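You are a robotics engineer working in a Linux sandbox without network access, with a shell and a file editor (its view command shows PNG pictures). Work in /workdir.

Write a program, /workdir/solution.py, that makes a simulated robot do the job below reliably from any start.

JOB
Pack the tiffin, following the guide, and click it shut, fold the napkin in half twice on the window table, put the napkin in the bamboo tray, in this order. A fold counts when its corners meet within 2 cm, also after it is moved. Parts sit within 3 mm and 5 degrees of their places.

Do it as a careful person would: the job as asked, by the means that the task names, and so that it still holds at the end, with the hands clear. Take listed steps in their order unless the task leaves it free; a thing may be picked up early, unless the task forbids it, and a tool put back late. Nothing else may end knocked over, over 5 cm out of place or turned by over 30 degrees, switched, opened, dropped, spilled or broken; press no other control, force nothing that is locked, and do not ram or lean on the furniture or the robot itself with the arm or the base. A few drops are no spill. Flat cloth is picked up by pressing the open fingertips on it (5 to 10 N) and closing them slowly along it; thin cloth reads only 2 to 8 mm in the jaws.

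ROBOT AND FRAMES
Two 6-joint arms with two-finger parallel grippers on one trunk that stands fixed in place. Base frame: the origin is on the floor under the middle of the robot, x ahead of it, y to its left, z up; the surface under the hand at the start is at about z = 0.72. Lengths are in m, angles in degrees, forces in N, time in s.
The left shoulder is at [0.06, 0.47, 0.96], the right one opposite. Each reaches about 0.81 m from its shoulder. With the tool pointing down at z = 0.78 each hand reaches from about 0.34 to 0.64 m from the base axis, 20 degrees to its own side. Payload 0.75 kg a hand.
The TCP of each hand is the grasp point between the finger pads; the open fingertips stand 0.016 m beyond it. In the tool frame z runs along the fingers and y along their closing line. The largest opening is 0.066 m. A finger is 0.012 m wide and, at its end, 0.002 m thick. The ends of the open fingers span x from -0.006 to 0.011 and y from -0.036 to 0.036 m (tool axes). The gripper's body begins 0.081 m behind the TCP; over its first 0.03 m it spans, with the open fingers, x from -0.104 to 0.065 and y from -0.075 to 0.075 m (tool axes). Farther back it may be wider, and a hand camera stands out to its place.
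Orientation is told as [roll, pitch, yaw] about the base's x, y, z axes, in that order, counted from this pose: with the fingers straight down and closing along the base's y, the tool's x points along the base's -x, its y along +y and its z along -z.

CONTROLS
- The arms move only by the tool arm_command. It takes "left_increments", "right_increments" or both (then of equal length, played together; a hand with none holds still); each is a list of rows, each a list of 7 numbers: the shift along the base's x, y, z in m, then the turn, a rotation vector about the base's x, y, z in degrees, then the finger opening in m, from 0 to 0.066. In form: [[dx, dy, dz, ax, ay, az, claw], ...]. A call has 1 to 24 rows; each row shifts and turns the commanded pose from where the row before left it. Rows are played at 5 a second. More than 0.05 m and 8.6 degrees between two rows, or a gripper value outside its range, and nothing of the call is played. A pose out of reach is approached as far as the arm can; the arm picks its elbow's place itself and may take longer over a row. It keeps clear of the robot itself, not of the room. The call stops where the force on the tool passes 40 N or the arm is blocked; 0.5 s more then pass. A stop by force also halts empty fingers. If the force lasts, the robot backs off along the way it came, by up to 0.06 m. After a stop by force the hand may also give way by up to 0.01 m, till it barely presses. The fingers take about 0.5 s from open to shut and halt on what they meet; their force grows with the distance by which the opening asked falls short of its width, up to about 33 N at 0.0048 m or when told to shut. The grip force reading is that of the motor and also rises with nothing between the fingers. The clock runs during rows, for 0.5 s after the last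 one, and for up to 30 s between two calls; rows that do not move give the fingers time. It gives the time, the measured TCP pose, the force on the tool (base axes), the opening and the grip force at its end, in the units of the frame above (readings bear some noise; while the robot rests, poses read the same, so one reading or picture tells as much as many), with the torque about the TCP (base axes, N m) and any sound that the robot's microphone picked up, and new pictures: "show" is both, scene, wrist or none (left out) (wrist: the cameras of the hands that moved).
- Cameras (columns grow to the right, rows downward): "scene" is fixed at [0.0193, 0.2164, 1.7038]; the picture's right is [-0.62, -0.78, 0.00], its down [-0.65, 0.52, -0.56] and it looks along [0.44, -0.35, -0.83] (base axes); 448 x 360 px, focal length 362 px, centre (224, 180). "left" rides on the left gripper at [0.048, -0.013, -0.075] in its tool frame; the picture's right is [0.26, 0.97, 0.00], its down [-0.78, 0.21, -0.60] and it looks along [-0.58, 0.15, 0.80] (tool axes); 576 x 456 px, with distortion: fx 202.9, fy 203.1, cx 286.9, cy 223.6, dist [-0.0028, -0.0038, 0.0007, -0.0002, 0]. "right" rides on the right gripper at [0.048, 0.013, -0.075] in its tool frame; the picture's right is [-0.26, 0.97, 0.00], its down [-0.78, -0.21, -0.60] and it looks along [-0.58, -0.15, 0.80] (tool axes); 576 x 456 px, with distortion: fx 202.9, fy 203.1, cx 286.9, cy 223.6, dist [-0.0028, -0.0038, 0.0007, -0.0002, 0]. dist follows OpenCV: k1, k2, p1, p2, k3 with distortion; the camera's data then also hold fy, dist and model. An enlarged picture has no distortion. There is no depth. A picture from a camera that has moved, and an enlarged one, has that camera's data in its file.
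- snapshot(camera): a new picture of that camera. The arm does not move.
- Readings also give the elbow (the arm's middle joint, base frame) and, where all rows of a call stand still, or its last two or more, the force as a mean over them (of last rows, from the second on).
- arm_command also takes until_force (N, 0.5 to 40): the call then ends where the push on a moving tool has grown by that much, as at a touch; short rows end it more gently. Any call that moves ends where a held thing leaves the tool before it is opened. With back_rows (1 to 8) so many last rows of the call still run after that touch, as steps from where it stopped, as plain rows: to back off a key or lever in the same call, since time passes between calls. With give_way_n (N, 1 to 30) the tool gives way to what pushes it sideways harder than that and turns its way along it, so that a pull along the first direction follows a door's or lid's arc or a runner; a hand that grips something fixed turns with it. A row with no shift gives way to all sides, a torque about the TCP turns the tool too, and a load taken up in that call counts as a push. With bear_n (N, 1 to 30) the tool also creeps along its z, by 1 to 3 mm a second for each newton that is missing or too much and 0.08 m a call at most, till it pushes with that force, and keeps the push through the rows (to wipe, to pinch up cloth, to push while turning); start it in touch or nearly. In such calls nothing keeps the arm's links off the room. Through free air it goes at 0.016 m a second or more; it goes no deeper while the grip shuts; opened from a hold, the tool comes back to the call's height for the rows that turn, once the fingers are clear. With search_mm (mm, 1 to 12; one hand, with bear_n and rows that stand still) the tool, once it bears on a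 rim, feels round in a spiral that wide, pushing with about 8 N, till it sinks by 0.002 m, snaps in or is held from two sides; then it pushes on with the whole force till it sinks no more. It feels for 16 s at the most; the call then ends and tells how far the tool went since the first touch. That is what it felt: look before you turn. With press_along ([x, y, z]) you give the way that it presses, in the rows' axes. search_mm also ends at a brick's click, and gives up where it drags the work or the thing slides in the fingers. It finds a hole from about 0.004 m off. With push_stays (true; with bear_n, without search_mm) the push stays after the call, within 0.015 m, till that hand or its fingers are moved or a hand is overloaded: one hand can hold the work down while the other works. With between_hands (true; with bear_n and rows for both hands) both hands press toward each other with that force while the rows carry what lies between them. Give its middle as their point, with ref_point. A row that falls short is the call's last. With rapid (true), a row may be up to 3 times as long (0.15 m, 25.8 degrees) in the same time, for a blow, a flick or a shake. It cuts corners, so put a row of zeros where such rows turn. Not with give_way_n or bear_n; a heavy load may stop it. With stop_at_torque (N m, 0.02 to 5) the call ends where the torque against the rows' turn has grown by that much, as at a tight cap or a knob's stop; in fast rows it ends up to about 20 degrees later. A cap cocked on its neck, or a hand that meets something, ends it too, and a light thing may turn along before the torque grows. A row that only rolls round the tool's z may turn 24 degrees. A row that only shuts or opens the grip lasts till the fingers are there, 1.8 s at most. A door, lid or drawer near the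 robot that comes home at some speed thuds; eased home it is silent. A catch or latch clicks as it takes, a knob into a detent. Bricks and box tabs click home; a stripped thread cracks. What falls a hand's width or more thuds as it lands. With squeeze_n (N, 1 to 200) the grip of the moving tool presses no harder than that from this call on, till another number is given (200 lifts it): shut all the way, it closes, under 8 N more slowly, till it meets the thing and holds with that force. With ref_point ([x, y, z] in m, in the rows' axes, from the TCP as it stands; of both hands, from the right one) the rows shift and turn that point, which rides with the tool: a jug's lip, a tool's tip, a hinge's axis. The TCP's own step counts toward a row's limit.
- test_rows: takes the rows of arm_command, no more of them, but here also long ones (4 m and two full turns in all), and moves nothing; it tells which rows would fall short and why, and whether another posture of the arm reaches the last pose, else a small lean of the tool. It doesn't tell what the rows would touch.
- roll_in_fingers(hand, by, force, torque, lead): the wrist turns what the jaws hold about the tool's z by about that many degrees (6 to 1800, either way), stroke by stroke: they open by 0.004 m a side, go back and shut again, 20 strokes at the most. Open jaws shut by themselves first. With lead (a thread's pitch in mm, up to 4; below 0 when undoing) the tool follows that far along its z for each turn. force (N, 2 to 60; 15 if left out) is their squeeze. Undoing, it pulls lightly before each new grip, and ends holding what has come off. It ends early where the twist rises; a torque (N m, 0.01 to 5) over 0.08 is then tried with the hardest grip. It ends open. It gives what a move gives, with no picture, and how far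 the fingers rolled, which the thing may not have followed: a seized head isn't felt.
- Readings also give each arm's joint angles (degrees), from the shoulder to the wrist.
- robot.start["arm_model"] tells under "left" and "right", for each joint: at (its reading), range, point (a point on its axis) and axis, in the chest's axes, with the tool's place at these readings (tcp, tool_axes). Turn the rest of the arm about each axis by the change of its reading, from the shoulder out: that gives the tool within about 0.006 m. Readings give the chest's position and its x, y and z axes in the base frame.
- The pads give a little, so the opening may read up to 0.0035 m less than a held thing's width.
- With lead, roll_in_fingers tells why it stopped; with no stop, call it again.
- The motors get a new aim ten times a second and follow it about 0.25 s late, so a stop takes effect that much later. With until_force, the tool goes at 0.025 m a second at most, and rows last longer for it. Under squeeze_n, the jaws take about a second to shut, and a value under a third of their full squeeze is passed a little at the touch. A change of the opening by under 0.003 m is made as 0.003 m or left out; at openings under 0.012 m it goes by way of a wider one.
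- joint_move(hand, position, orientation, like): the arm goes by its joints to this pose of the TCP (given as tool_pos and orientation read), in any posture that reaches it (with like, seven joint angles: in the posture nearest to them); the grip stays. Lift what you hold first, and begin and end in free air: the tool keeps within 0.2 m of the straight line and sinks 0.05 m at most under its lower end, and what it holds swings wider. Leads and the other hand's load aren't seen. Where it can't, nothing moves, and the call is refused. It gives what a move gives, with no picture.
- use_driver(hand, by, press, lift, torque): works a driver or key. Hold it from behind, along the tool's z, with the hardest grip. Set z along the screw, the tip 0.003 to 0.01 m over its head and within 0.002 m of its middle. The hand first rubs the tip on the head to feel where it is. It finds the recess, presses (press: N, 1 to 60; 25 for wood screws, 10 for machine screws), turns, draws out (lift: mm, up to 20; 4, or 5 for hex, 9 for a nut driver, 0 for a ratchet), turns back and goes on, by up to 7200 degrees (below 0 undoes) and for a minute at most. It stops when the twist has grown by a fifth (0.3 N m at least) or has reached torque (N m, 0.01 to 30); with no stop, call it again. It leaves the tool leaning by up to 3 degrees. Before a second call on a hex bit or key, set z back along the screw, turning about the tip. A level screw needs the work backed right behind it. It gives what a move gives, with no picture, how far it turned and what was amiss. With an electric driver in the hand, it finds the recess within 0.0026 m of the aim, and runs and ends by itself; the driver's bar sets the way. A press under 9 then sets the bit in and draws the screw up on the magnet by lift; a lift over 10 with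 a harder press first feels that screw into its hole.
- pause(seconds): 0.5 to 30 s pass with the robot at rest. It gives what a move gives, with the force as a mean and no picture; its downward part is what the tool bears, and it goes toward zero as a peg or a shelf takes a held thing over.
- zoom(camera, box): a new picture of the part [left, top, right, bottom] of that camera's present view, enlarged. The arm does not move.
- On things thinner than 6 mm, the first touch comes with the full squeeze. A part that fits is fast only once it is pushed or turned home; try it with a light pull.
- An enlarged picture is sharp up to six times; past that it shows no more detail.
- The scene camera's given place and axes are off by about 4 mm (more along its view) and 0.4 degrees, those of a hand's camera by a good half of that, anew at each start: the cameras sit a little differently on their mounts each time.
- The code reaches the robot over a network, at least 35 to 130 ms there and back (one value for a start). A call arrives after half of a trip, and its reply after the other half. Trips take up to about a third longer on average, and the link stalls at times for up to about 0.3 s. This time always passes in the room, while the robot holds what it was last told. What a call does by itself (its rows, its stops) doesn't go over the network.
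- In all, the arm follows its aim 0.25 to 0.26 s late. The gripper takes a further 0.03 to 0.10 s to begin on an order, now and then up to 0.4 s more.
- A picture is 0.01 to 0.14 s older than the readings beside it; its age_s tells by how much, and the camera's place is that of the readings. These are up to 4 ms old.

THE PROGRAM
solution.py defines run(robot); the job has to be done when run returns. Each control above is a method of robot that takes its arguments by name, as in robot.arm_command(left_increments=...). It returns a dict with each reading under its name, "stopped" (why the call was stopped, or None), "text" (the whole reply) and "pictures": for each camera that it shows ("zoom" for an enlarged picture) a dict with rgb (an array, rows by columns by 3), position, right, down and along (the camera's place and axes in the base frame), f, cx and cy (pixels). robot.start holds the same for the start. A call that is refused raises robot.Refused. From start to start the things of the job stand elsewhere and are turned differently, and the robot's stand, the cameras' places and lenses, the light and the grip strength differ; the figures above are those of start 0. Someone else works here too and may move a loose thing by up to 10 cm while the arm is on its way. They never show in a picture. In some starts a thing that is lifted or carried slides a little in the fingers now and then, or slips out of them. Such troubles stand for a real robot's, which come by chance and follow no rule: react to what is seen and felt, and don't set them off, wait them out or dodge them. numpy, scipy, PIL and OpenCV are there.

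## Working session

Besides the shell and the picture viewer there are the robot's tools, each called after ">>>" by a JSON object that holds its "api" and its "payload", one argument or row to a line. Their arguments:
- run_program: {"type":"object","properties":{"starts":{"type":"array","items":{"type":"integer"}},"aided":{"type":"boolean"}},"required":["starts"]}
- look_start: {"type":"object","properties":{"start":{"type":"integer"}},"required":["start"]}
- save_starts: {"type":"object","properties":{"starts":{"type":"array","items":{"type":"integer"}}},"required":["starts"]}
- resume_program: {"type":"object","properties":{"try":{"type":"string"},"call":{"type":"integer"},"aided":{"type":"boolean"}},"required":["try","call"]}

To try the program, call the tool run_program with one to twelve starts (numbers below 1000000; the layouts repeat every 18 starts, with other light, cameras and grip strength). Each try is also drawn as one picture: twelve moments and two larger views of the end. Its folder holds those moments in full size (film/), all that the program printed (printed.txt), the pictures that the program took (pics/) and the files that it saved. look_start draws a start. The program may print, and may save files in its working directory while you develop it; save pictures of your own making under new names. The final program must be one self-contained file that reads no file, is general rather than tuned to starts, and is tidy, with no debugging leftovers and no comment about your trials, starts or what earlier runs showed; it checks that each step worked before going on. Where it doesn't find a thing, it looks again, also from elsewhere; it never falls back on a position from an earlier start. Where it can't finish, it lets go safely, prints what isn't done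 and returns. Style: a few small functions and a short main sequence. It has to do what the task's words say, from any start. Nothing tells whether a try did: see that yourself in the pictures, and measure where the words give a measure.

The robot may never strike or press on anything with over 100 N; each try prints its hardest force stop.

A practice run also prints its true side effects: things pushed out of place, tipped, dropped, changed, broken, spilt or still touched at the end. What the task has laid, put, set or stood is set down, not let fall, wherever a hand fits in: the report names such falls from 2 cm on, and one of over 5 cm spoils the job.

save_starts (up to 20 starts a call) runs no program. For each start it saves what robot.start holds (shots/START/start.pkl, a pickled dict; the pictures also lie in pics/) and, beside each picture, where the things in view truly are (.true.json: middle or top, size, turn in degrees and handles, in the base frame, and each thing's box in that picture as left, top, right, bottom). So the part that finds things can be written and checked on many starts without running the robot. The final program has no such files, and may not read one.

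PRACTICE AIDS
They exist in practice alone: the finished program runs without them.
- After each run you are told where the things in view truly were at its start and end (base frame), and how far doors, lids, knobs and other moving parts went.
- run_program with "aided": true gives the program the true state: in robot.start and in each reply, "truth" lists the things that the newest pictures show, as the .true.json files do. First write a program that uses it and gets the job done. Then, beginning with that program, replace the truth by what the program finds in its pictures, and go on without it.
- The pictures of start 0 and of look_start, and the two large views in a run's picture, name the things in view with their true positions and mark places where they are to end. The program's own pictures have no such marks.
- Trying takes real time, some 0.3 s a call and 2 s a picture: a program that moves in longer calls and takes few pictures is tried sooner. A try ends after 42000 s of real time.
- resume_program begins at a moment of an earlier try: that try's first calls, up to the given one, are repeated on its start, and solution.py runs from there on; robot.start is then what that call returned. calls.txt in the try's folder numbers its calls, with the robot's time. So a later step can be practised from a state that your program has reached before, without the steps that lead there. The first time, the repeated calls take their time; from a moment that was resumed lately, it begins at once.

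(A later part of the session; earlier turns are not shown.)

>>> {"api": "run_program", "payload": {
  "starts": [294,295,296,297,298,299,300,301,302,303,304,305]
}}

```text
start 294: the program ran to its end; ended at 901 s after 645 calls; force stops 0; side effects: none; picture: runs/239_start294/film.png
truly, at the start (base frame, m): yellow rice tin middle [0.53, -0.465, 0.752], turned -90.0 degrees; roti roll middle [0.301, -0.484, 0.739], turned -146.0 degrees; roti roll middle [0.354, -0.465, 0.739], turned 0.0 degrees; roti roll middle [0.414, -0.465, 0.739], turned 0.0 degrees; laddoo sweet middle [0.501, -0.255, 0.747], turned -90.0 degrees; laddoo sweet middle [0.501, -0.33, 0.747], turned -90.0 degrees; laddoo sweet middle [0.569, -0.255, 0.747], turned -90.0 degrees; laddoo sweet middle [0.569, -0.33, 0.747], turned -90.0 degrees; red tiffin tin middle [0.335, -0.602, 0.752], turned -90.0 degrees; green tiffin tin middle [0.42, -0.728, 0.755], turned -90.0 degrees; tiffin lid middle [0.52, -0.615, 0.744], turned -90.0 degrees; napkin middle [0.429, 0.079, 0.72], its own corners [[0.319, 0.235, 0.721], [0.274, -0.021, 0.721], [0.532, -0.07, 0.721], [0.577, 0.185, 0.722]], 100% lying open; tray top [0.367, -0.292, 0.733], turned -90.0 degrees; bamboo tray middle [0.367, -0.292, 0.739], turned -90.0 degrees; blue board middle [0.435, -0.49, 0.724], turned -90.0 degrees
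truly, at the end (base frame, m): yellow rice tin middle [0.532, -0.464, 0.752], turned -90.0 degrees; red tiffin tin middle [0.532, -0.464, 0.792], turned -91.0 degrees; green tiffin tin middle [0.532, -0.464, 0.835], turned -86.0 degrees; tiffin lid middle [0.532, -0.464, 0.871], turned -90.0 degrees; napkin middle [0.364, -0.286, 0.737], its own corners [[0.303, -0.225, 0.736], [0.304, -0.224, 0.734], [0.304, -0.225, 0.735], [0.31, -0.219, 0.737]], 27% lying open; tray top [0.367, -0.292, 0.733], turned -90.0 degrees; bamboo tray middle [0.367, -0.292, 0.739], turned -90.0 degrees; blue board middle [0.435, -0.49, 0.724], turned -90.0 degrees

start 295: the program ran to its end; ended at 895 s after 663 calls; force stops 0; side effects: none; picture: runs/239_start295/film.png
truly, at the start (base frame, m): yellow rice tin middle [0.525, -0.463, 0.752], turned -90.0 degrees; roti roll middle [0.289, -0.462, 0.739], turned 0.0 degrees; roti roll middle [0.339, -0.478, 0.739], turned -157.0 degrees; roti roll middle [0.409, -0.462, 0.739], turned 0.0 degrees; laddoo sweet middle [0.497, -0.253, 0.747], turned -90.0 degrees; laddoo sweet middle [0.497, -0.328, 0.747], turned -90.0 degrees; laddoo sweet middle [0.565, -0.253, 0.747], turned -90.0 degrees; laddoo sweet middle [0.565, -0.328, 0.747], turned -90.0 degrees; red tiffin tin middle [0.329, -0.599, 0.752], turned -90.0 degrees; green tiffin tin middle [0.414, -0.725, 0.755], turned -90.0 degrees; tiffin lid middle [0.514, -0.613, 0.744], turned -90.0 degrees; napkin middle [0.403, 0.103, 0.72], its own corners [[0.305, 0.267, 0.721], [0.24, 0.015, 0.721], [0.494, -0.054, 0.721], [0.559, 0.198, 0.722]], 100% lying open; tray top [0.363, -0.289, 0.733], turned -90.0 degrees; bamboo tray middle [0.363,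 -0.289, 0.739], turned -90.0 degrees; blue board middle [0.43, -0.488, 0.724], turned -90.0 degrees
truly, at the end (base frame, m): yellow rice tin middle [0.528, -0.463, 0.752], turned -90.0 degrees; red tiffin tin middle [0.528, -0.463, 0.792], turned -90.0 degrees; green tiffin tin middle [0.528, -0.463, 0.835], turned -89.0 degrees; tiffin lid middle [0.528, -0.463, 0.871], turned -90.0 degrees; napkin middle [0.367, -0.283, 0.737], its own corners [[0.304, -0.224, 0.735], [0.311, -0.215, 0.734], [0.311, -0.216, 0.735], [0.314, -0.219, 0.737]], 26% lying open; tray top [0.363, -0.289, 0.733], turned -90.0 degrees; bamboo tray middle [0.363, -0.289, 0.739], turned -90.0 degrees; blue board middle [0.43, -0.488, 0.724], turned -90.0 degrees

start 296: the program ran to its end; ended at 885 s after 688 calls; force stops 0; side effects: none; picture: runs/239_start296/film.png
truly, at the start (base frame, m): yellow rice tin middle [0.53, -0.465, 0.752], turned -90.0 degrees; roti roll middle [0.286, -0.484, 0.739], turned 3.0 degrees; roti roll middle [0.354, -0.465, 0.739], turned 0.0 degrees; roti roll middle [0.414, -0.465, 0.739], turned 0.0 degrees; laddoo sweet middle [0.456, -0.22, 0.747], turned -20.0 degrees; laddoo sweet middle [0.501, -0.33, 0.747], turned -90.0 degrees; laddoo sweet middle [0.566, -0.212, 0.747], turned 37.0 degrees; laddoo sweet middle [0.534, -0.274, 0.747], turned 172.0 degrees; red tiffin tin middle [0.335, -0.602, 0.752], turned -90.0 degrees; green tiffin tin middle [0.42, -0.728, 0.755], turned -90.0 degrees; tiffin lid middle [0.52, -0.615, 0.744], turned -90.0 degrees; napkin middle [0.399, 0.097, 0.72], its own corners [[0.26, 0.229, 0.721], [0.266, -0.031, 0.721], [0.529, -0.029, 0.721], [0.523, 0.231, 0.722]], 100%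 lying open; window table top [0.605, -0.45, 0.72], turned -90.0 degrees; tray top [0.314, -0.304, 0.733], turned -88.0 degrees; bamboo tray middle [0.314, -0.304, 0.739], turned -88.0 degrees; blue board middle [0.435, -0.49, 0.724], turned -90.0 degrees
truly, at the end (base frame, m): yellow rice tin middle [0.531, -0.465, 0.752], turned -90.0 degrees; red tiffin tin middle [0.531, -0.465, 0.792], turned -90.0 degrees; green tiffin tin middle [0.531, -0.465, 0.835], turned -89.0 degrees; tiffin lid middle [0.531, -0.465, 0.871], turned -90.0 degrees; napkin middle [0.316, -0.294, 0.737], its own corners [[0.252, -0.236, 0.736], [0.256, -0.234, 0.734], [0.255, -0.231, 0.735], [0.257, -0.231, 0.736]], 27% lying open; tray top [0.314, -0.304, 0.733], turned -88.0 degrees; bamboo tray middle [0.314, -0.304, 0.739], turned -88.0 degrees; blue board middle [0.435, -0.49, 0.724], turned -90.0 degrees

start 297: the program ran to its end; ended at 1108 s after 875 calls; force stops 0; side effects: none; picture: runs/239_start297/film.png
truly, at the start (base frame, m): yellow rice tin middle [0.588, -0.419, 0.752], turned 166.0 degrees; roti roll middle [0.339, -0.383, 0.739], turned 4.0 degrees; roti roll middle [0.419, -0.394, 0.739], turned -11.0 degrees; roti roll middle [0.465, -0.408, 0.739], turned 0.0 degrees; laddoo sweet middle [0.704, -0.141, 0.736], turned 84.0 degrees; laddoo sweet middle [0.553, -0.274, 0.747], turned -90.0 degrees; laddoo sweet middle [0.622, -0.199, 0.747], turned -90.0 degrees; laddoo sweet middle [0.64, -0.269, 0.747], turned -55.0 degrees; red tiffin tin middle [0.385, -0.545, 0.752], turned -90.0 degrees; green tiffin tin middle [0.469, -0.671, 0.755], turned -90.0 degrees; tiffin lid middle [0.57, -0.559, 0.744], turned -90.0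 degrees; napkin middle [0.445, 0.154, 0.72], its own corners [[0.348, 0.318, 0.721], [0.282, 0.067, 0.721], [0.536, -0.003, 0.721], [0.601, 0.248, 0.722]], 100% lying open; tray top [0.419, -0.235, 0.733], turned -90.0 degrees; bamboo tray middle [0.419, -0.235, 0.739], turned -90.0 degrees; blue board middle [0.486, -0.433, 0.724], turned -90.0 degrees
truly, at the end (base frame, m): yellow rice tin middle [0.587, -0.42, 0.752], turned 166.0 degrees; red tiffin tin middle [0.587, -0.42, 0.792], turned -90.0 degrees; green tiffin tin middle [0.587, -0.42, 0.835], turned -89.0 degrees; tiffin lid middle [0.587, -0.42, 0.871], turned -91.0 degrees; napkin middle [0.421, -0.23, 0.737], its own corners [[0.362, -0.165, 0.736], [0.366, -0.165, 0.734], [0.365, -0.166, 0.734], [0.368, -0.16, 0.736]], 27% lying open; tray top [0.42, -0.235, 0.733], turned -90.0 degrees; bamboo tray middle [0.42, -0.235, 0.739], turned -90.0 degrees; blue board middle [0.486, -0.433, 0.724], turned -90.0 degrees

start 298: the program ran to its end; ended at 952 s after 773 calls; force stops 0; side effects: none; picture: runs/239_start298/film.png
truly, at the start (base frame, m): yellow rice tin middle [0.535, -0.453, 0.752], turned -89.0 degrees; roti roll middle [0.299, -0.459, 0.739], turned 1.0 degrees; roti roll middle [0.359, -0.457, 0.739], turned 1.0 degrees; roti roll middle [0.405, -0.439, 0.739], turned 9.0 degrees; laddoo sweet middle [0.5, -0.244, 0.747], turned -89.0 degrees; laddoo sweet middle [0.512, -0.302, 0.747], turned 120.0 degrees; laddoo sweet middle [0.583, -0.214, 0.747], turned -130.0 degrees; laddoo sweet middle [0.574, -0.298, 0.747], turned 79.0 degrees; red tiffin tin middle [0.343, -0.595, 0.752], turned -89.0 degrees; green tiffin tin middle [0.431, -0.718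, 0.755], turned -89.0 degrees; tiffin lid middle [0.528, -0.603, 0.744], turned -89.0 degrees; napkin middle [0.437, 0.135, 0.72], its own corners [[0.295, 0.264, 0.721], [0.307, 0.004, 0.721], [0.57, 0.012, 0.721], [0.558, 0.272, 0.722]], 100% lying open; window table top [0.605, -0.45, 0.72], turned -90.0 degrees; tray top [0.367, -0.284, 0.733], turned -89.0 degrees; bamboo tray middle [0.367, -0.284, 0.739], turned -89.0 degrees; blue board middle [0.44, -0.48, 0.724], turned -89.0 degrees
truly, at the end (base frame, m): yellow rice tin middle [0.537, -0.45, 0.752], turned -89.0 degrees; red tiffin tin middle [0.537, -0.45, 0.792], turned -89.0 degrees; green tiffin tin middle [0.537, -0.45, 0.835], turned -88.0 degrees; tiffin lid middle [0.537, -0.45, 0.871], turned -84.0 degrees; napkin middle [0.375, -0.277, 0.737], its own corners [[0.308, -0.223, 0.735], [0.309, -0.218, 0.734], [0.313, -0.216, 0.735], [0.317, -0.216, 0.736]], 27% lying open; tray top [0.367, -0.284, 0.733], turned -89.0 degrees; bamboo tray middle [0.367, -0.284, 0.739], turned -89.0 degrees; blue board middle [0.44, -0.48, 0.724], turned -89.0 degrees

start 299: the program ran to its end; ended at 928 s after 735 calls; force stops 0; side effects: none; picture: runs/239_start299/film.png
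truly, at the start (base frame, m): yellow rice tin middle [0.526, -0.452, 0.752], turned -93.0 degrees; roti roll middle [0.298, -0.412, 0.739], turned 3.0 degrees; roti roll middle [0.35, -0.441, 0.739], turned -3.0 degrees; roti roll middle [0.411, -0.469, 0.739], turned -149.0 degrees; laddoo sweet middle [0.513, -0.22, 0.747], turned 91.0 degrees; laddoo sweet middle [0.508, -0.284, 0.747], turned -31.0 degrees; laddoo sweet middle [0.577, -0.244, 0.747], turned -93.0 degrees; laddoo sweet middle [0.572, -0.319, 0.747], turned -93.0 degrees; red tiffin tin middle [0.323, -0.577, 0.752], turned -93.0 degrees; green tiffin tin middle [0.4, -0.708, 0.755], turned -93.0 degrees; tiffin lid middle [0.507, -0.601, 0.744], turned -93.0 degrees; napkin middle [0.433, 0.131, 0.72], its own corners [[0.308, 0.275, 0.721], [0.289, 0.016, 0.721], [0.551, -0.007, 0.721], [0.57, 0.253, 0.722]], 100% lying open; window table top [0.605, -0.45, 0.72], turned -90.0 degrees; tray top [0.373, -0.269, 0.733], turned -93.0 degrees; blue board middle [0.429, -0.471, 0.724], turned -93.0 degrees; bamboo tray middle [0.373, -0.269, 0.739], turned -93.0 degrees
truly, at the end (base frame, m): yellow rice tin middle [0.529, -0.448, 0.752], turned -95.0 degrees; red tiffin tin middle [0.529, -0.448, 0.792], turned -92.0 degrees; green tiffin tin middle [0.529, -0.448, 0.835], turned -95.0 degrees; tiffin lid middle [0.529, -0.448, 0.871], turned -93.0 degrees; napkin middle [0.379, -0.256, 0.738], its own corners [[0.315, -0.199, 0.736], [0.322, -0.197, 0.734], [0.32, -0.192, 0.735], [0.322, -0.194, 0.736]], 27% lying open; window table top [0.605, -0.45, 0.72], turned -90.0 degrees; tray top [0.373, -0.269, 0.733], turned -93.0 degrees; bamboo tray middle [0.373, -0.269, 0.739], turned -93.0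 degrees; blue board middle [0.429, -0.471, 0.724], turned -93.0 degrees
red tin: stopped in row 4 (right hand): the held thing left the tool; the commanded pose is now the measured one; trying again

start 300: the program ran to its end; ended at 1006 s after 818 calls; force stops 0; side effects: none; picture: runs/239_start300/film.png
truly, at the start (base frame, m): yellow rice tin middle [0.53, -0.465, 0.752], turned -90.0 degrees; roti roll middle [0.294, -0.465, 0.739], turned 0.0 degrees; roti roll middle [0.354, -0.465, 0.739], turned 0.0 degrees; roti roll middle [0.414, -0.465, 0.739], turned 0.0 degrees; laddoo sweet middle [0.501, -0.255, 0.747], turned -90.0 degrees; laddoo sweet middle [0.501, -0.33, 0.747], turned -90.0 degrees; laddoo sweet middle [0.558, -0.212, 0.747], turned 65.0 degrees; laddoo sweet middle [0.587, -0.304, 0.747], turned -101.0 degrees; red tiffin tin middle [0.335, -0.602, 0.752], turned -90.0 degrees; green tiffin tin middle [0.42, -0.728, 0.755], turned -90.0 degrees; tiffin lid middle [0.52, -0.615, 0.744], turned -90.0 degrees; napkin middle [0.392, 0.161, 0.72], its own corners [[0.261, 0.299, 0.721], [0.253, 0.039, 0.721], [0.516, 0.028, 0.721], [0.524, 0.287, 0.722]], 100% lying open; tray top [0.367, -0.292, 0.733], turned -90.0 degrees; bamboo tray middle [0.367, -0.292, 0.739], turned -90.0 degrees; blue board middle [0.435, -0.49, 0.724], turned -90.0 degrees
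truly, at the end (base frame, m): yellow rice tin middle [0.539, -0.466, 0.752], turned -90.0 degrees; red tiffin tin middle [0.539, -0.466, 0.792], turned -89.0 degrees; green tiffin tin middle [0.539, -0.466, 0.835], turned -88.0 degrees; tiffin lid middle [0.539, -0.466, 0.871], turned -90.0 degrees; napkin middle [0.373, -0.282, 0.737], its own corners [[0.306, -0.233, 0.735], [0.311, -0.219, 0.734], [0.311, -0.216, 0.735], [0.315, -0.223, 0.736]], 27% lying open; tray top [0.367, -0.292, 0.733], turned -90.0 degrees; bamboo tray middle [0.367, -0.292, 0.739], turned -90.0 degrees; blue board middle [0.435, -0.49, 0.724], turned -90.0 degrees
laddoo: stopped in row 4 (right hand): the held thing left the tool; the commanded pose is now the measured one; trying again

start 301: the program ran to its end; ended at 998 s after 742 calls; force stops 0; side effects: none; picture: runs/239_start301/film.png
truly, at the start (base frame, m): yellow rice tin middle [0.53, -0.465, 0.752], turned -90.0 degrees; roti roll middle [0.294, -0.465, 0.739], turned 0.0 degrees; roti roll middle [0.354, -0.465, 0.739], turned 0.0 degrees; roti roll middle [0.398, -0.461, 0.739], turned -180.0 degrees; laddoo sweet middle [0.577, -0.2, 0.747], turned -72.0 degrees; laddoo sweet middle [0.501, -0.33, 0.747], turned -90.0 degrees; laddoo sweet middle [0.569, -0.255, 0.747], turned -90.0 degrees; laddoo sweet middle [0.566, -0.317, 0.747], turned 123.0 degrees; red tiffin tin middle [0.335, -0.602, 0.752], turned -90.0 degrees; green tiffin tin middle [0.42, -0.728, 0.755], turned -90.0 degrees; tiffin lid middle [0.52, -0.615, 0.744], turned -90.0 degrees; napkin middle [0.478, 0.127, 0.72], its own corners [[0.337, 0.256, 0.721], [0.347, -0.004, 0.721], [0.609, 0.002, 0.721], [0.6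, 0.262, 0.722]], 100% lying open; tray top [0.367, -0.292, 0.733], turned -90.0 degrees; bamboo tray middle [0.367, -0.292, 0.739], turned -90.0 degrees; blue board middle [0.435, -0.49, 0.724], turned -90.0 degrees
truly, at the end (base frame, m): yellow rice tin middle [0.533, -0.464, 0.752], turned -90.0 degrees; red tiffin tin middle [0.533, -0.464, 0.792], turned -91.0 degrees; green tiffin tin middle [0.533, -0.464, 0.835], turned -86.0 degrees; tiffin lid middle [0.533, -0.464, 0.871], turned -90.0 degrees; napkin middle [0.372, -0.287, 0.737], its own corners [[0.312, -0.227, 0.736], [0.313, -0.222, 0.734], [0.315, -0.222, 0.735], [0.319, -0.222, 0.736]], 27% lying open; tray top [0.367, -0.292, 0.733], turned -90.0 degrees; bamboo tray middle [0.367, -0.292, 0.739], turned -90.0 degrees; blue board middle [0.435, -0.49, 0.724], turned -90.0 degrees

start 302: the program ran to its end; ended at 974 s after 744 calls; force stops 0; side effects: none; picture: runs/239_start302/film.png
truly, at the start (base frame, m): yellow rice tin middle [0.58, -0.415, 0.752], turned -90.0 degrees; roti roll middle [0.344, -0.415, 0.739], turned 0.0 degrees; roti roll middle [0.401, -0.389, 0.739], turned -38.0 degrees; roti roll middle [0.464, -0.415, 0.739], turned 0.0 degrees; laddoo sweet middle [0.551, -0.205, 0.747], turned -90.0 degrees; laddoo sweet middle [0.551, -0.28, 0.747], turned -90.0 degrees; laddoo sweet middle [0.622, -0.187, 0.747], turned -172.0 degrees; laddoo sweet middle [0.607, -0.252, 0.747], turned 122.0 degrees; red tiffin tin middle [0.385, -0.552, 0.752], turned -90.0 degrees; green tiffin tin middle [0.47, -0.678, 0.755], turned -90.0 degrees; tiffin lid middle [0.57, -0.565, 0.744], turned -90.0 degrees; napkin middle [0.516, 0.141, 0.72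], its own corners [[0.357, 0.246, 0.721], [0.407, -0.009, 0.721], [0.666, 0.039, 0.721], [0.615, 0.294, 0.722]], 100% lying open; tray top [0.417, -0.242, 0.733], turned -90.0 degrees; bamboo tray middle [0.417, -0.242, 0.739], turned -90.0 degrees; blue board middle [0.485, -0.44, 0.724], turned -90.0 degrees
truly, at the end (base frame, m): yellow rice tin middle [0.579, -0.415, 0.752], turned -92.0 degrees; red tiffin tin middle [0.579, -0.415, 0.792], turned -92.0 degrees; green tiffin tin middle [0.579, -0.415, 0.835], turned -93.0 degrees; tiffin lid middle [0.579, -0.415, 0.871], turned -90.0 degrees; napkin middle [0.418, -0.237, 0.737], its own corners [[0.352, -0.182, 0.735], [0.356, -0.177, 0.734], [0.355, -0.174, 0.735], [0.357, -0.178, 0.736]], 27% lying open; tray top [0.417, -0.242, 0.733], turned -90.0 degrees; bamboo tray middle [0.417, -0.242, 0.739], turned -90.0 degrees; blue board middle [0.485, -0.44, 0.724], turned -90.0 degrees

start 303: the program ran to its end; ended at 1243 s after 997 calls; force stops 0; side effects: none; picture: runs/239_start303/film.png
truly, at the start (base frame, m): yellow rice tin middle [0.58, -0.415, 0.752], turned -90.0 degrees; roti roll middle [0.344, -0.415, 0.739], turned 0.0 degrees; roti roll middle [0.404, -0.443, 0.739], turned 84.0 degrees; roti roll middle [0.464, -0.415, 0.739], turned 0.0 degrees; laddoo sweet middle [0.631, -0.101, 0.737], turned -37.0 degrees; laddoo sweet middle [0.551, -0.28, 0.747], turned -90.0 degrees; laddoo sweet middle [0.547, -0.199, 0.747], turned -94.0 degrees; laddoo sweet middle [0.606, -0.213, 0.747], turned -109.0 degrees; red tiffin tin middle [0.385, -0.552, 0.752], turned -90.0 degrees; green tiffin tin middle [0.47, -0.678, 0.755], turned -90.0 degrees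; tiffin lid middle [0.57, -0.565, 0.744], turned -90.0 degrees; napkin middle [0.506, 0.154, 0.72], its own corners [[0.379, 0.296, 0.721], [0.364, 0.037, 0.721], [0.626, 0.018, 0.721], [0.641, 0.277, 0.722]], 100% lying open; window table top [0.655, -0.4, 0.72], turned -90.0 degrees; tray top [0.41, -0.215, 0.733], turned 88.0 degrees; blue board middle [0.485, -0.44, 0.724], turned -90.0 degrees; bamboo tray middle [0.41, -0.215, 0.739], turned 88.0 degrees
truly, at the end (base frame, m): yellow rice tin middle [0.579, -0.416, 0.752], turned -93.0 degrees; red tiffin tin middle [0.579, -0.416, 0.792], turned -93.0 degrees; green tiffin tin middle [0.579, -0.416, 0.835], turned -93.0 degrees; tiffin lid middle [0.579, -0.416, 0.871], turned -90.0 degrees; napkin middle [0.406, -0.217, 0.737], its own corners [[0.345, -0.155, 0.736], [0.35, -0.152, 0.734], [0.349, -0.153, 0.734], [0.35, -0.152, 0.736]], 27% lying open; window table top [0.655, -0.4, 0.72], turned -90.0 degrees; tray top [0.408, -0.218, 0.733], turned 89.0 degrees; bamboo tray middle [0.408, -0.218, 0.739], turned 89.0 degrees; blue board middle [0.485, -0.44, 0.724], turned -90.0 degrees

start 304: the program ran to its end; ended at 961 s after 702 calls; force stops 0; side effects: none; picture: runs/239_start304/film.png
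truly, at the start (base frame, m): yellow rice tin middle [0.526, -0.457, 0.752], turned -180.0 degrees; roti roll middle [0.296, -0.444, 0.739], turned 0.0 degrees; roti roll middle [0.356, -0.445, 0.739], turned 0.0 degrees; roti roll middle [0.41, -0.427, 0.739], turned 27.0 degrees; laddoo sweet middle [0.54, -0.228, 0.747], turned -100.0 degrees; laddoo sweet middle [0.504, -0.311, 0.747], turned -90.0 degrees; laddoo sweet middle [0.597, -0.216, 0.747], turned 10.0 degrees; laddoo sweet middle [0.563, -0.353, 0.747], turned -152.0 degrees; red tiffin tin middle [0.336, -0.581, 0.752], turned -90.0 degrees; green tiffin tin middle [0.42, -0.708, 0.755], turned -90.0 degrees; tiffin lid middle [0.521, -0.596, 0.744], turned -90.0 degrees; napkin middle [0.43, 0.123, 0.72], its own corners [[0.311, 0.272, 0.721], [0.281, 0.014, 0.721], [0.542, -0.019, 0.721], [0.571, 0.239, 0.722]], 100% lying open; tray top [0.37, -0.272, 0.733], turned -90.0 degrees; bamboo tray middle [0.37, -0.272, 0.739], turned -90.0 degrees; blue board middle [0.437, -0.47, 0.724], turned -90.0 degrees
truly, at the end (base frame, m): yellow rice tin middle [0.529, -0.456, 0.752], turned -180.0 degrees; red tiffin tin middle [0.529, -0.456, 0.792], turned -88.0 degrees; green tiffin tin middle [0.529, -0.456, 0.835], turned -87.0 degrees; tiffin lid middle [0.529, -0.456, 0.871], turned -92.0 degrees; napkin middle [0.382, -0.262, 0.738], its own corners [[0.317, -0.212, 0.735], [0.318, -0.203, 0.734], [0.318, -0.199, 0.734], [0.325, -0.203, 0.736]], 27% lying open; tray top [0.37, -0.272, 0.733], turned -90.0 degrees; bamboo tray middle [0.37, -0.272, 0.739], turned -90.0 degrees; blue board middle [0.437, -0.47, 0.724], turned -90.0 degrees

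start 305: the program ran to its end; ended at 871 s after 666 calls; force stops 0; side effects: none; picture: runs/239_start305/film.png
truly, at the start (base frame, m): yellow rice tin middle [0.53, -0.465, 0.752], turned -90.0 degrees; roti roll middle [0.294, -0.465, 0.739], turned 0.0 degrees; roti roll middle [0.354, -0.465, 0.739], turned 0.0 degrees; roti roll middle [0.414, -0.465, 0.739], turned 0.0 degrees; laddoo sweet middle [0.501, -0.255, 0.747], turned -90.0 degrees; laddoo sweet middle [0.497, -0.363, 0.747], turned 170.0 degrees; laddoo sweet middle [0.578, -0.21, 0.747], turned 98.0 degrees; laddoo sweet middle [0.572, -0.277, 0.747], turned 101.0 degrees; red tiffin tin middle [0.335, -0.602, 0.752], turned -90.0 degrees; green tiffin tin middle [0.42, -0.728, 0.755], turned -90.0 degrees; tiffin lid middle [0.52, -0.615, 0.744], turned -90.0 degrees; napkin middle [0.355, 0.082, 0.72], its own corners [[0.226, 0.223, 0.721], [0.214, -0.037, 0.721], [0.477, -0.052, 0.721], [0.488, 0.207, 0.722]], 100% lying open; tray top [0.367, -0.292, 0.733], turned -90.0 degrees; bamboo tray middle [0.367, -0.292, 0.739], turned -90.0 degrees; blue board middle [0.435, -0.49, 0.724], turned -90.0 degrees
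truly, at the end (base frame, m): yellow rice tin middle [0.533, -0.465, 0.752], turned -90.0 degrees; red tiffin tin middle [0.533, -0.465, 0.792], turned -90.0 degrees; green tiffin tin middle [0.533, -0.465, 0.835], turned -87.0 degrees; tiffin lid middle [0.533, -0.465, 0.871], turned -90.0 degrees; napkin middle [0.372, -0.289, 0.737], its own corners [[0.315, -0.231, 0.737], [0.311, -0.239, 0.734], [0.312, -0.219, 0.734], [0.31, -0.222, 0.736]], 29% lying open; tray top [0.367, -0.292, 0.733], turned -90.0 degrees; bamboo tray middle [0.367, -0.292, 0.739], turned -90.0 degrees; blue board middle [0.435, -0.49, 0.724], turned -90.0 degrees
```

```bash
cd /workdir; cmp solution.py old/final_239.py && echo same; sed -i 's/(176,168)/(264,252)/; s/%9/%6/; s/i:i+9/i:i+6/; s/len(ims),9/len(ims),6/' trays.py; python3 trays.py 239; cat src/[1-8]*.py > lib.py; time OMP_NUM_THREADS=1 python3 food.py 239; cp a.png food.png; OMP_NUM_THREADS=1 python3 roti.py 239; cmp solution.py old/final_239.py && echo same
```

```text
same
294 [0,24]y0 [0,-23]y0 [-1,-1]y0? | [19,-18] [-20,18] [20,19] [-20,-20]
295 [-1,24]y0 [0,-24]y0 [0,-1]y0? | [18,-19] [-19,18] [19,19] [-19,-19]
296 [-1,23]y0 [0,-24]y0 [1,1]y0? | [21,-19] [-20,19] [18,20] [-18,-19]
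297 [1,23]y0 [-1,-24]y0 [0,0]y1? | [20,-19] [-19,20] [19,20] [-18,-21]
298 [1,23]y0 [0,-24]y-1 [0,0]y0? | [19,-20] [-19,19] [21,18] [-18,-20]
299 [0,23]y0 [0,-22]y0 [-1,2]y0? | [19,-21] [-19,20] [21,18] [-19,-21]
300 [-1,23]y0 [0,-23]y-1 [0,0]y0? | [20,-20] [-20,21] [19,19] [-21,-18]
301 [-2,24]y0 [-1,-23]y0 [1,0]y0? | [19,-20] [-19,18] [20,21] [-20,-19]
302 [-2,23]y0 [1,-23]y0 [0,0]y-1? | [20,-22] [-19,20] [19,19] [-19,-20]
303 [-1,23]y-1 [-1,-25]y-1 [1,0]y-1? | [20,-19] [-21,20] [21,21] [-19,-22]
304 [0,23]y0 [-1,-23]y0 [-1,1]y0? | [19,-19] [-18,19] [20,19] [-18,-19]
305 [0,25]y0 [-1,-23]y0 [-1,0]y0? | [21,-19] [-19,19] [19,19] [-19,-19]
same
real	0m48.561s
user	1m23.481s
sys	0m4.424s
```

View /workdir/c.png

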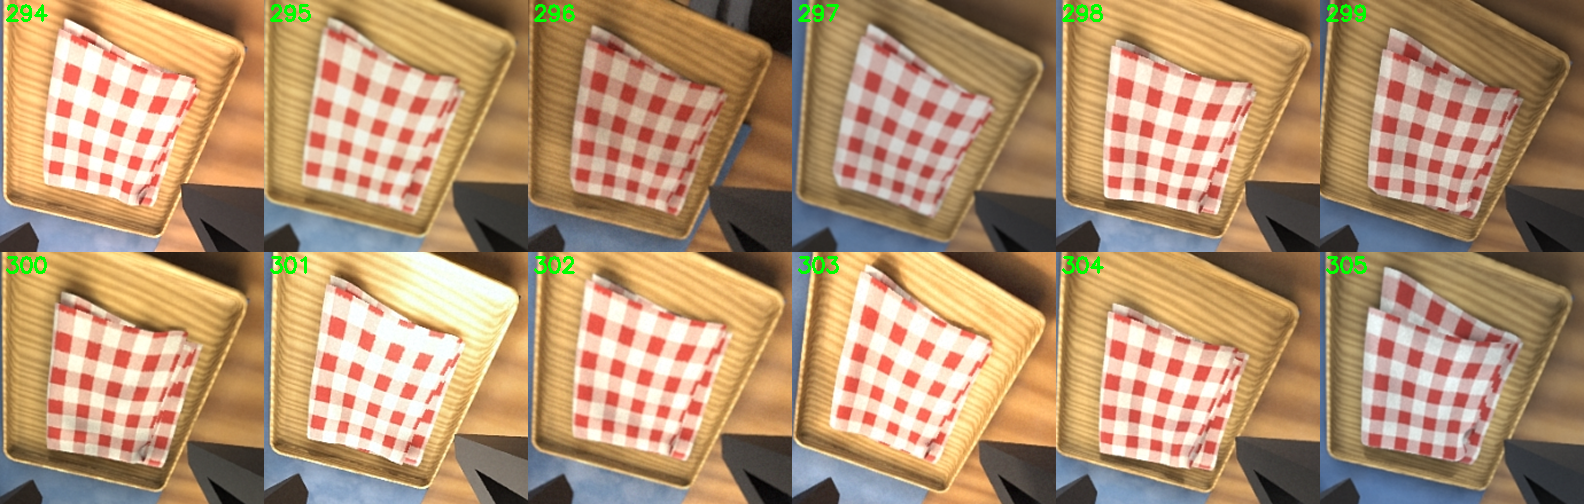

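View /workdir/a.png

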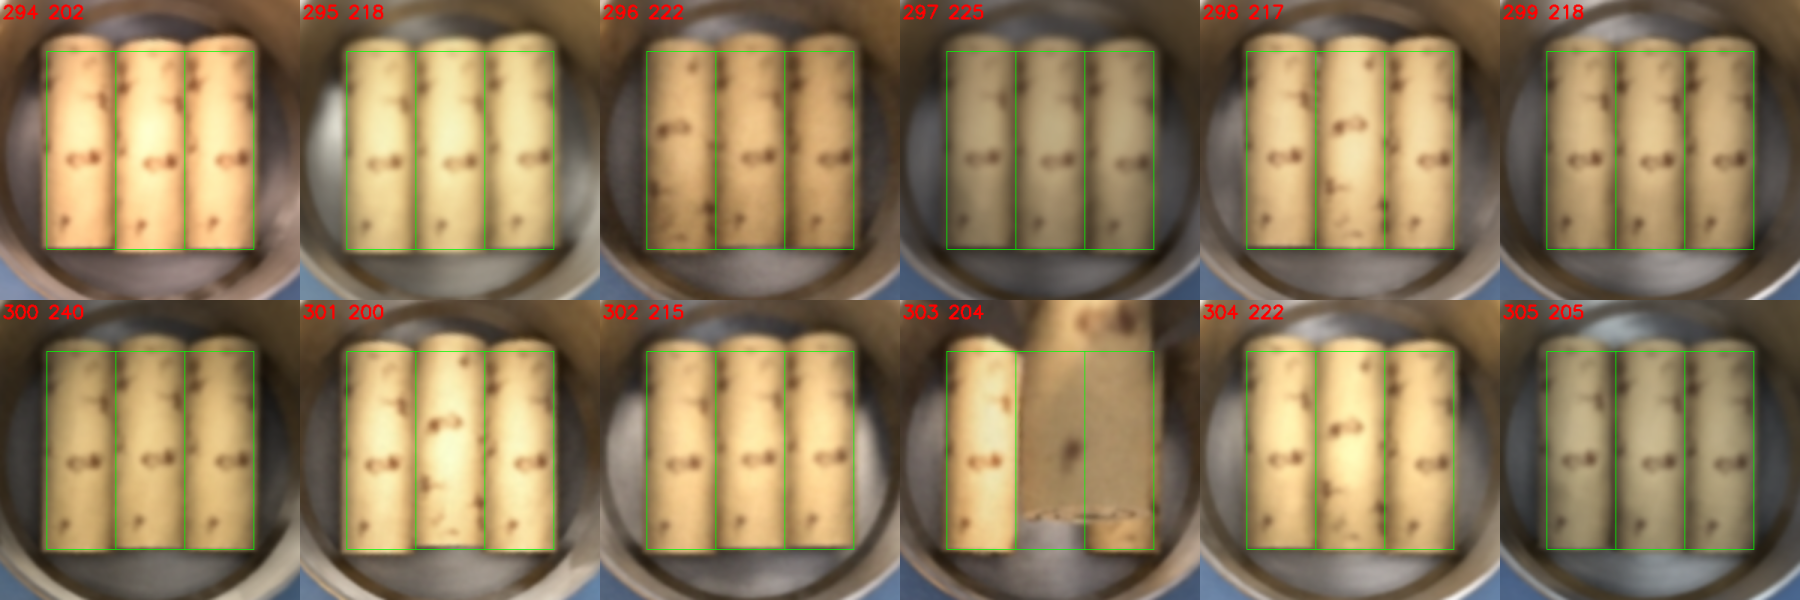

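```bash
cd /workdir && cat roti.py; python3 - <<'E'
import cv2,numpy as np,glob,os
fs=sorted(glob.glob('runs/239_start303/pics/*.png'),key=lambda f:int(os.path.basename(f).split('_')[0]))
fs=[f for f in fs if int(os.path.basename(f).split('_')[0])>=204][:10]
ims=[]
for f in fs:
    im=cv2.resize(cv2.imread(f)[:330,70:490],(320,251),interpolation=cv2.INTER_AREA); cv2.putText(im,os.path.basename(f),(5,20),0,.6,(0,255,0),2); ims.append(im)
cv2.imwrite('b.png',np.vstack([np.hstack(ims[i:i+5]) for i in range(0,len(ims),5)]))
E
grep -n "DEBUG\|open(\|pickle\|truth" solution.py; grep -n "#" solution.py | grep -i "trial\|start [0-9]\|run [0-9]\|earlier"; sed -n 1,30p solution.py
```

```text
# last view over the red tin: ends and seams of the three rotis, measured from brightness profiles
exec(open('off.py').read())
import sys
from multiprocessing import Pool
def DEBUG(*a): pass
def one(folder):
    bench,V=final_bench(folder); _,W=final_views(folder,slice(7,200),A=bench.arm); Rm=turn(bench.board[2]*UP); z=.815; last=None
    for v in W:
        tip=v.from_tool(TIP)
        if abs(tip[2]-z-.055)<.004 and gap(tip,bench.board[:2]+[.1,.03])<.13:
            ts=bench.search('red tin',[v],tip,.05,[],z-SHAPES['red tin'].height) or [Thing('red tin',at(tip,z)).fit([v],reach=.01)]; t=ts[0]; t.fit_rim(v)
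            if t.support>.3: last=v,t
    v,t=last; s=np.arange(-.05,.0501,.0005)
    g=t.pos+np.array([[Rm@[x,y,SHAPES['roti'].height+FLOOR-t.shape.height] for y in s[::-1]] for x in s[::-1]])
    im=np.uint8(sample(v.rgb,v.project(g)).clip(0,255)); im=cv2.resize(im,(400,400))
    for y in (-.023,0,.023):
        cv2.rectangle(im,(int(200-4e3*(y+.0115)),int(200-4e3*.033)),(int(200-4e3*(y-.0115)),int(200+4e3*.033)),(0,255,0),1)
    cv2.putText(im,folder[-3:]+' '+v.tag[:3],(3,24),0,.8,(255,0,0),2)
    return cv2.resize(im,(300,300),interpolation=cv2.INTER_AREA)
with Pool(2) as p: ims=p.map(one,sorted(glob.glob('runs/%s_start*'%sys.argv[1])),1)
n=(len(ims)+1)//2; ims.append(0*ims[0])
cv2.imwrite('a.png',np.vstack([np.hstack(ims[:n]),np.hstack(ims[n:2*n])])[...,::-1])
"""Pack the tiffin, fold the napkin twice and lay it in the bamboo tray."""
import re
from collections import namedtuple
from contextlib import suppress
from functools import cache
from itertools import product

import cv2
import numpy as np
from scipy.ndimage import map_coordinates
from scipy.optimize import least_squares
from scipy.spatial import cKDTree
from scipy.spatial.transform import Rotation

TABLE_Z, BOARD_Z, TRAY_FLOOR = 0.720, 0.729, 0.733
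BOARD_HALF = np.array([0.165, 0.300])
OPEN = 0.066
TIP = np.array([0.004, 0.0, 0.016])            # the fingertips' middle, in tool axes
UP = np.array([0.0, 0.0, 1.0])
DOWN_POSE = np.diag([-1.0, 1.0, -1.0])


class Trouble(Exception):
    """A step that cannot be finished."""


class Mishap(Trouble):
    """Something went wrong, and the step may be tried again."""
```

View /workdir/b.png

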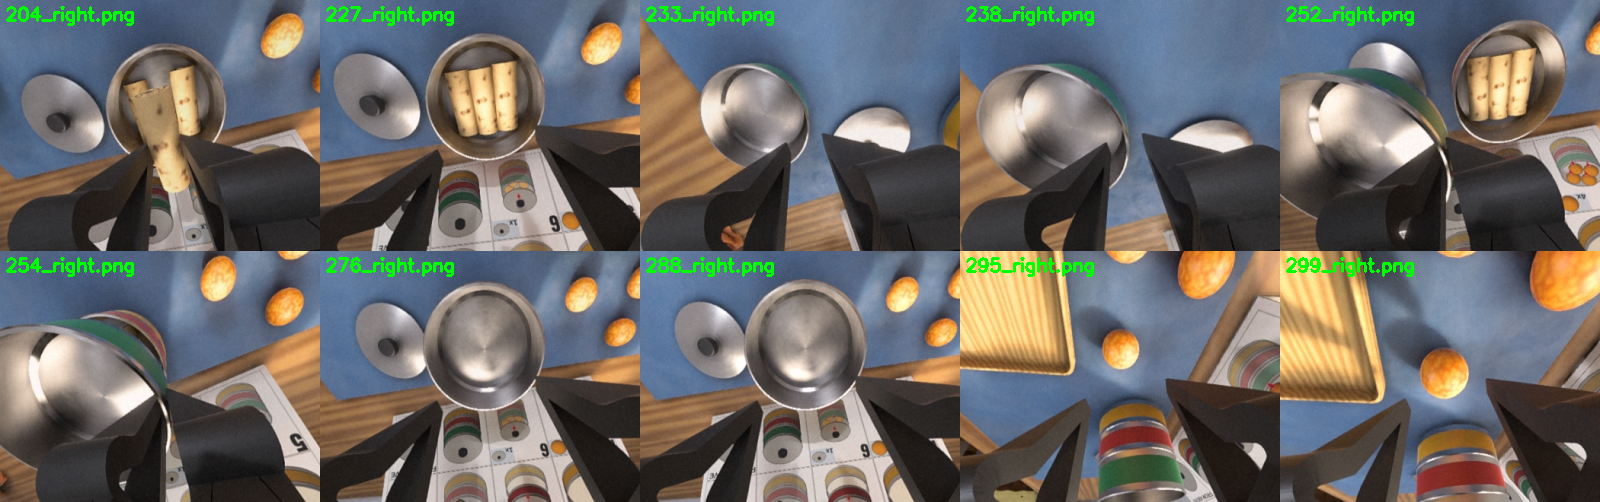

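View /workdir/food.png

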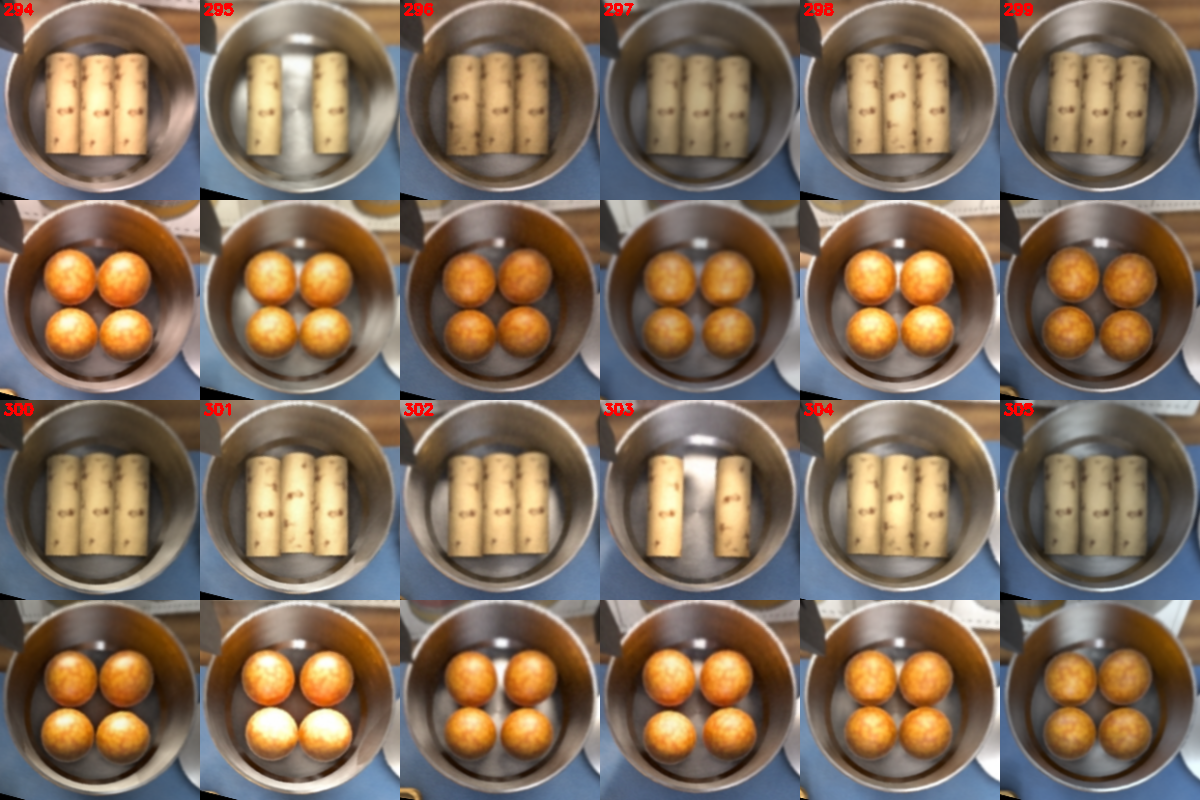

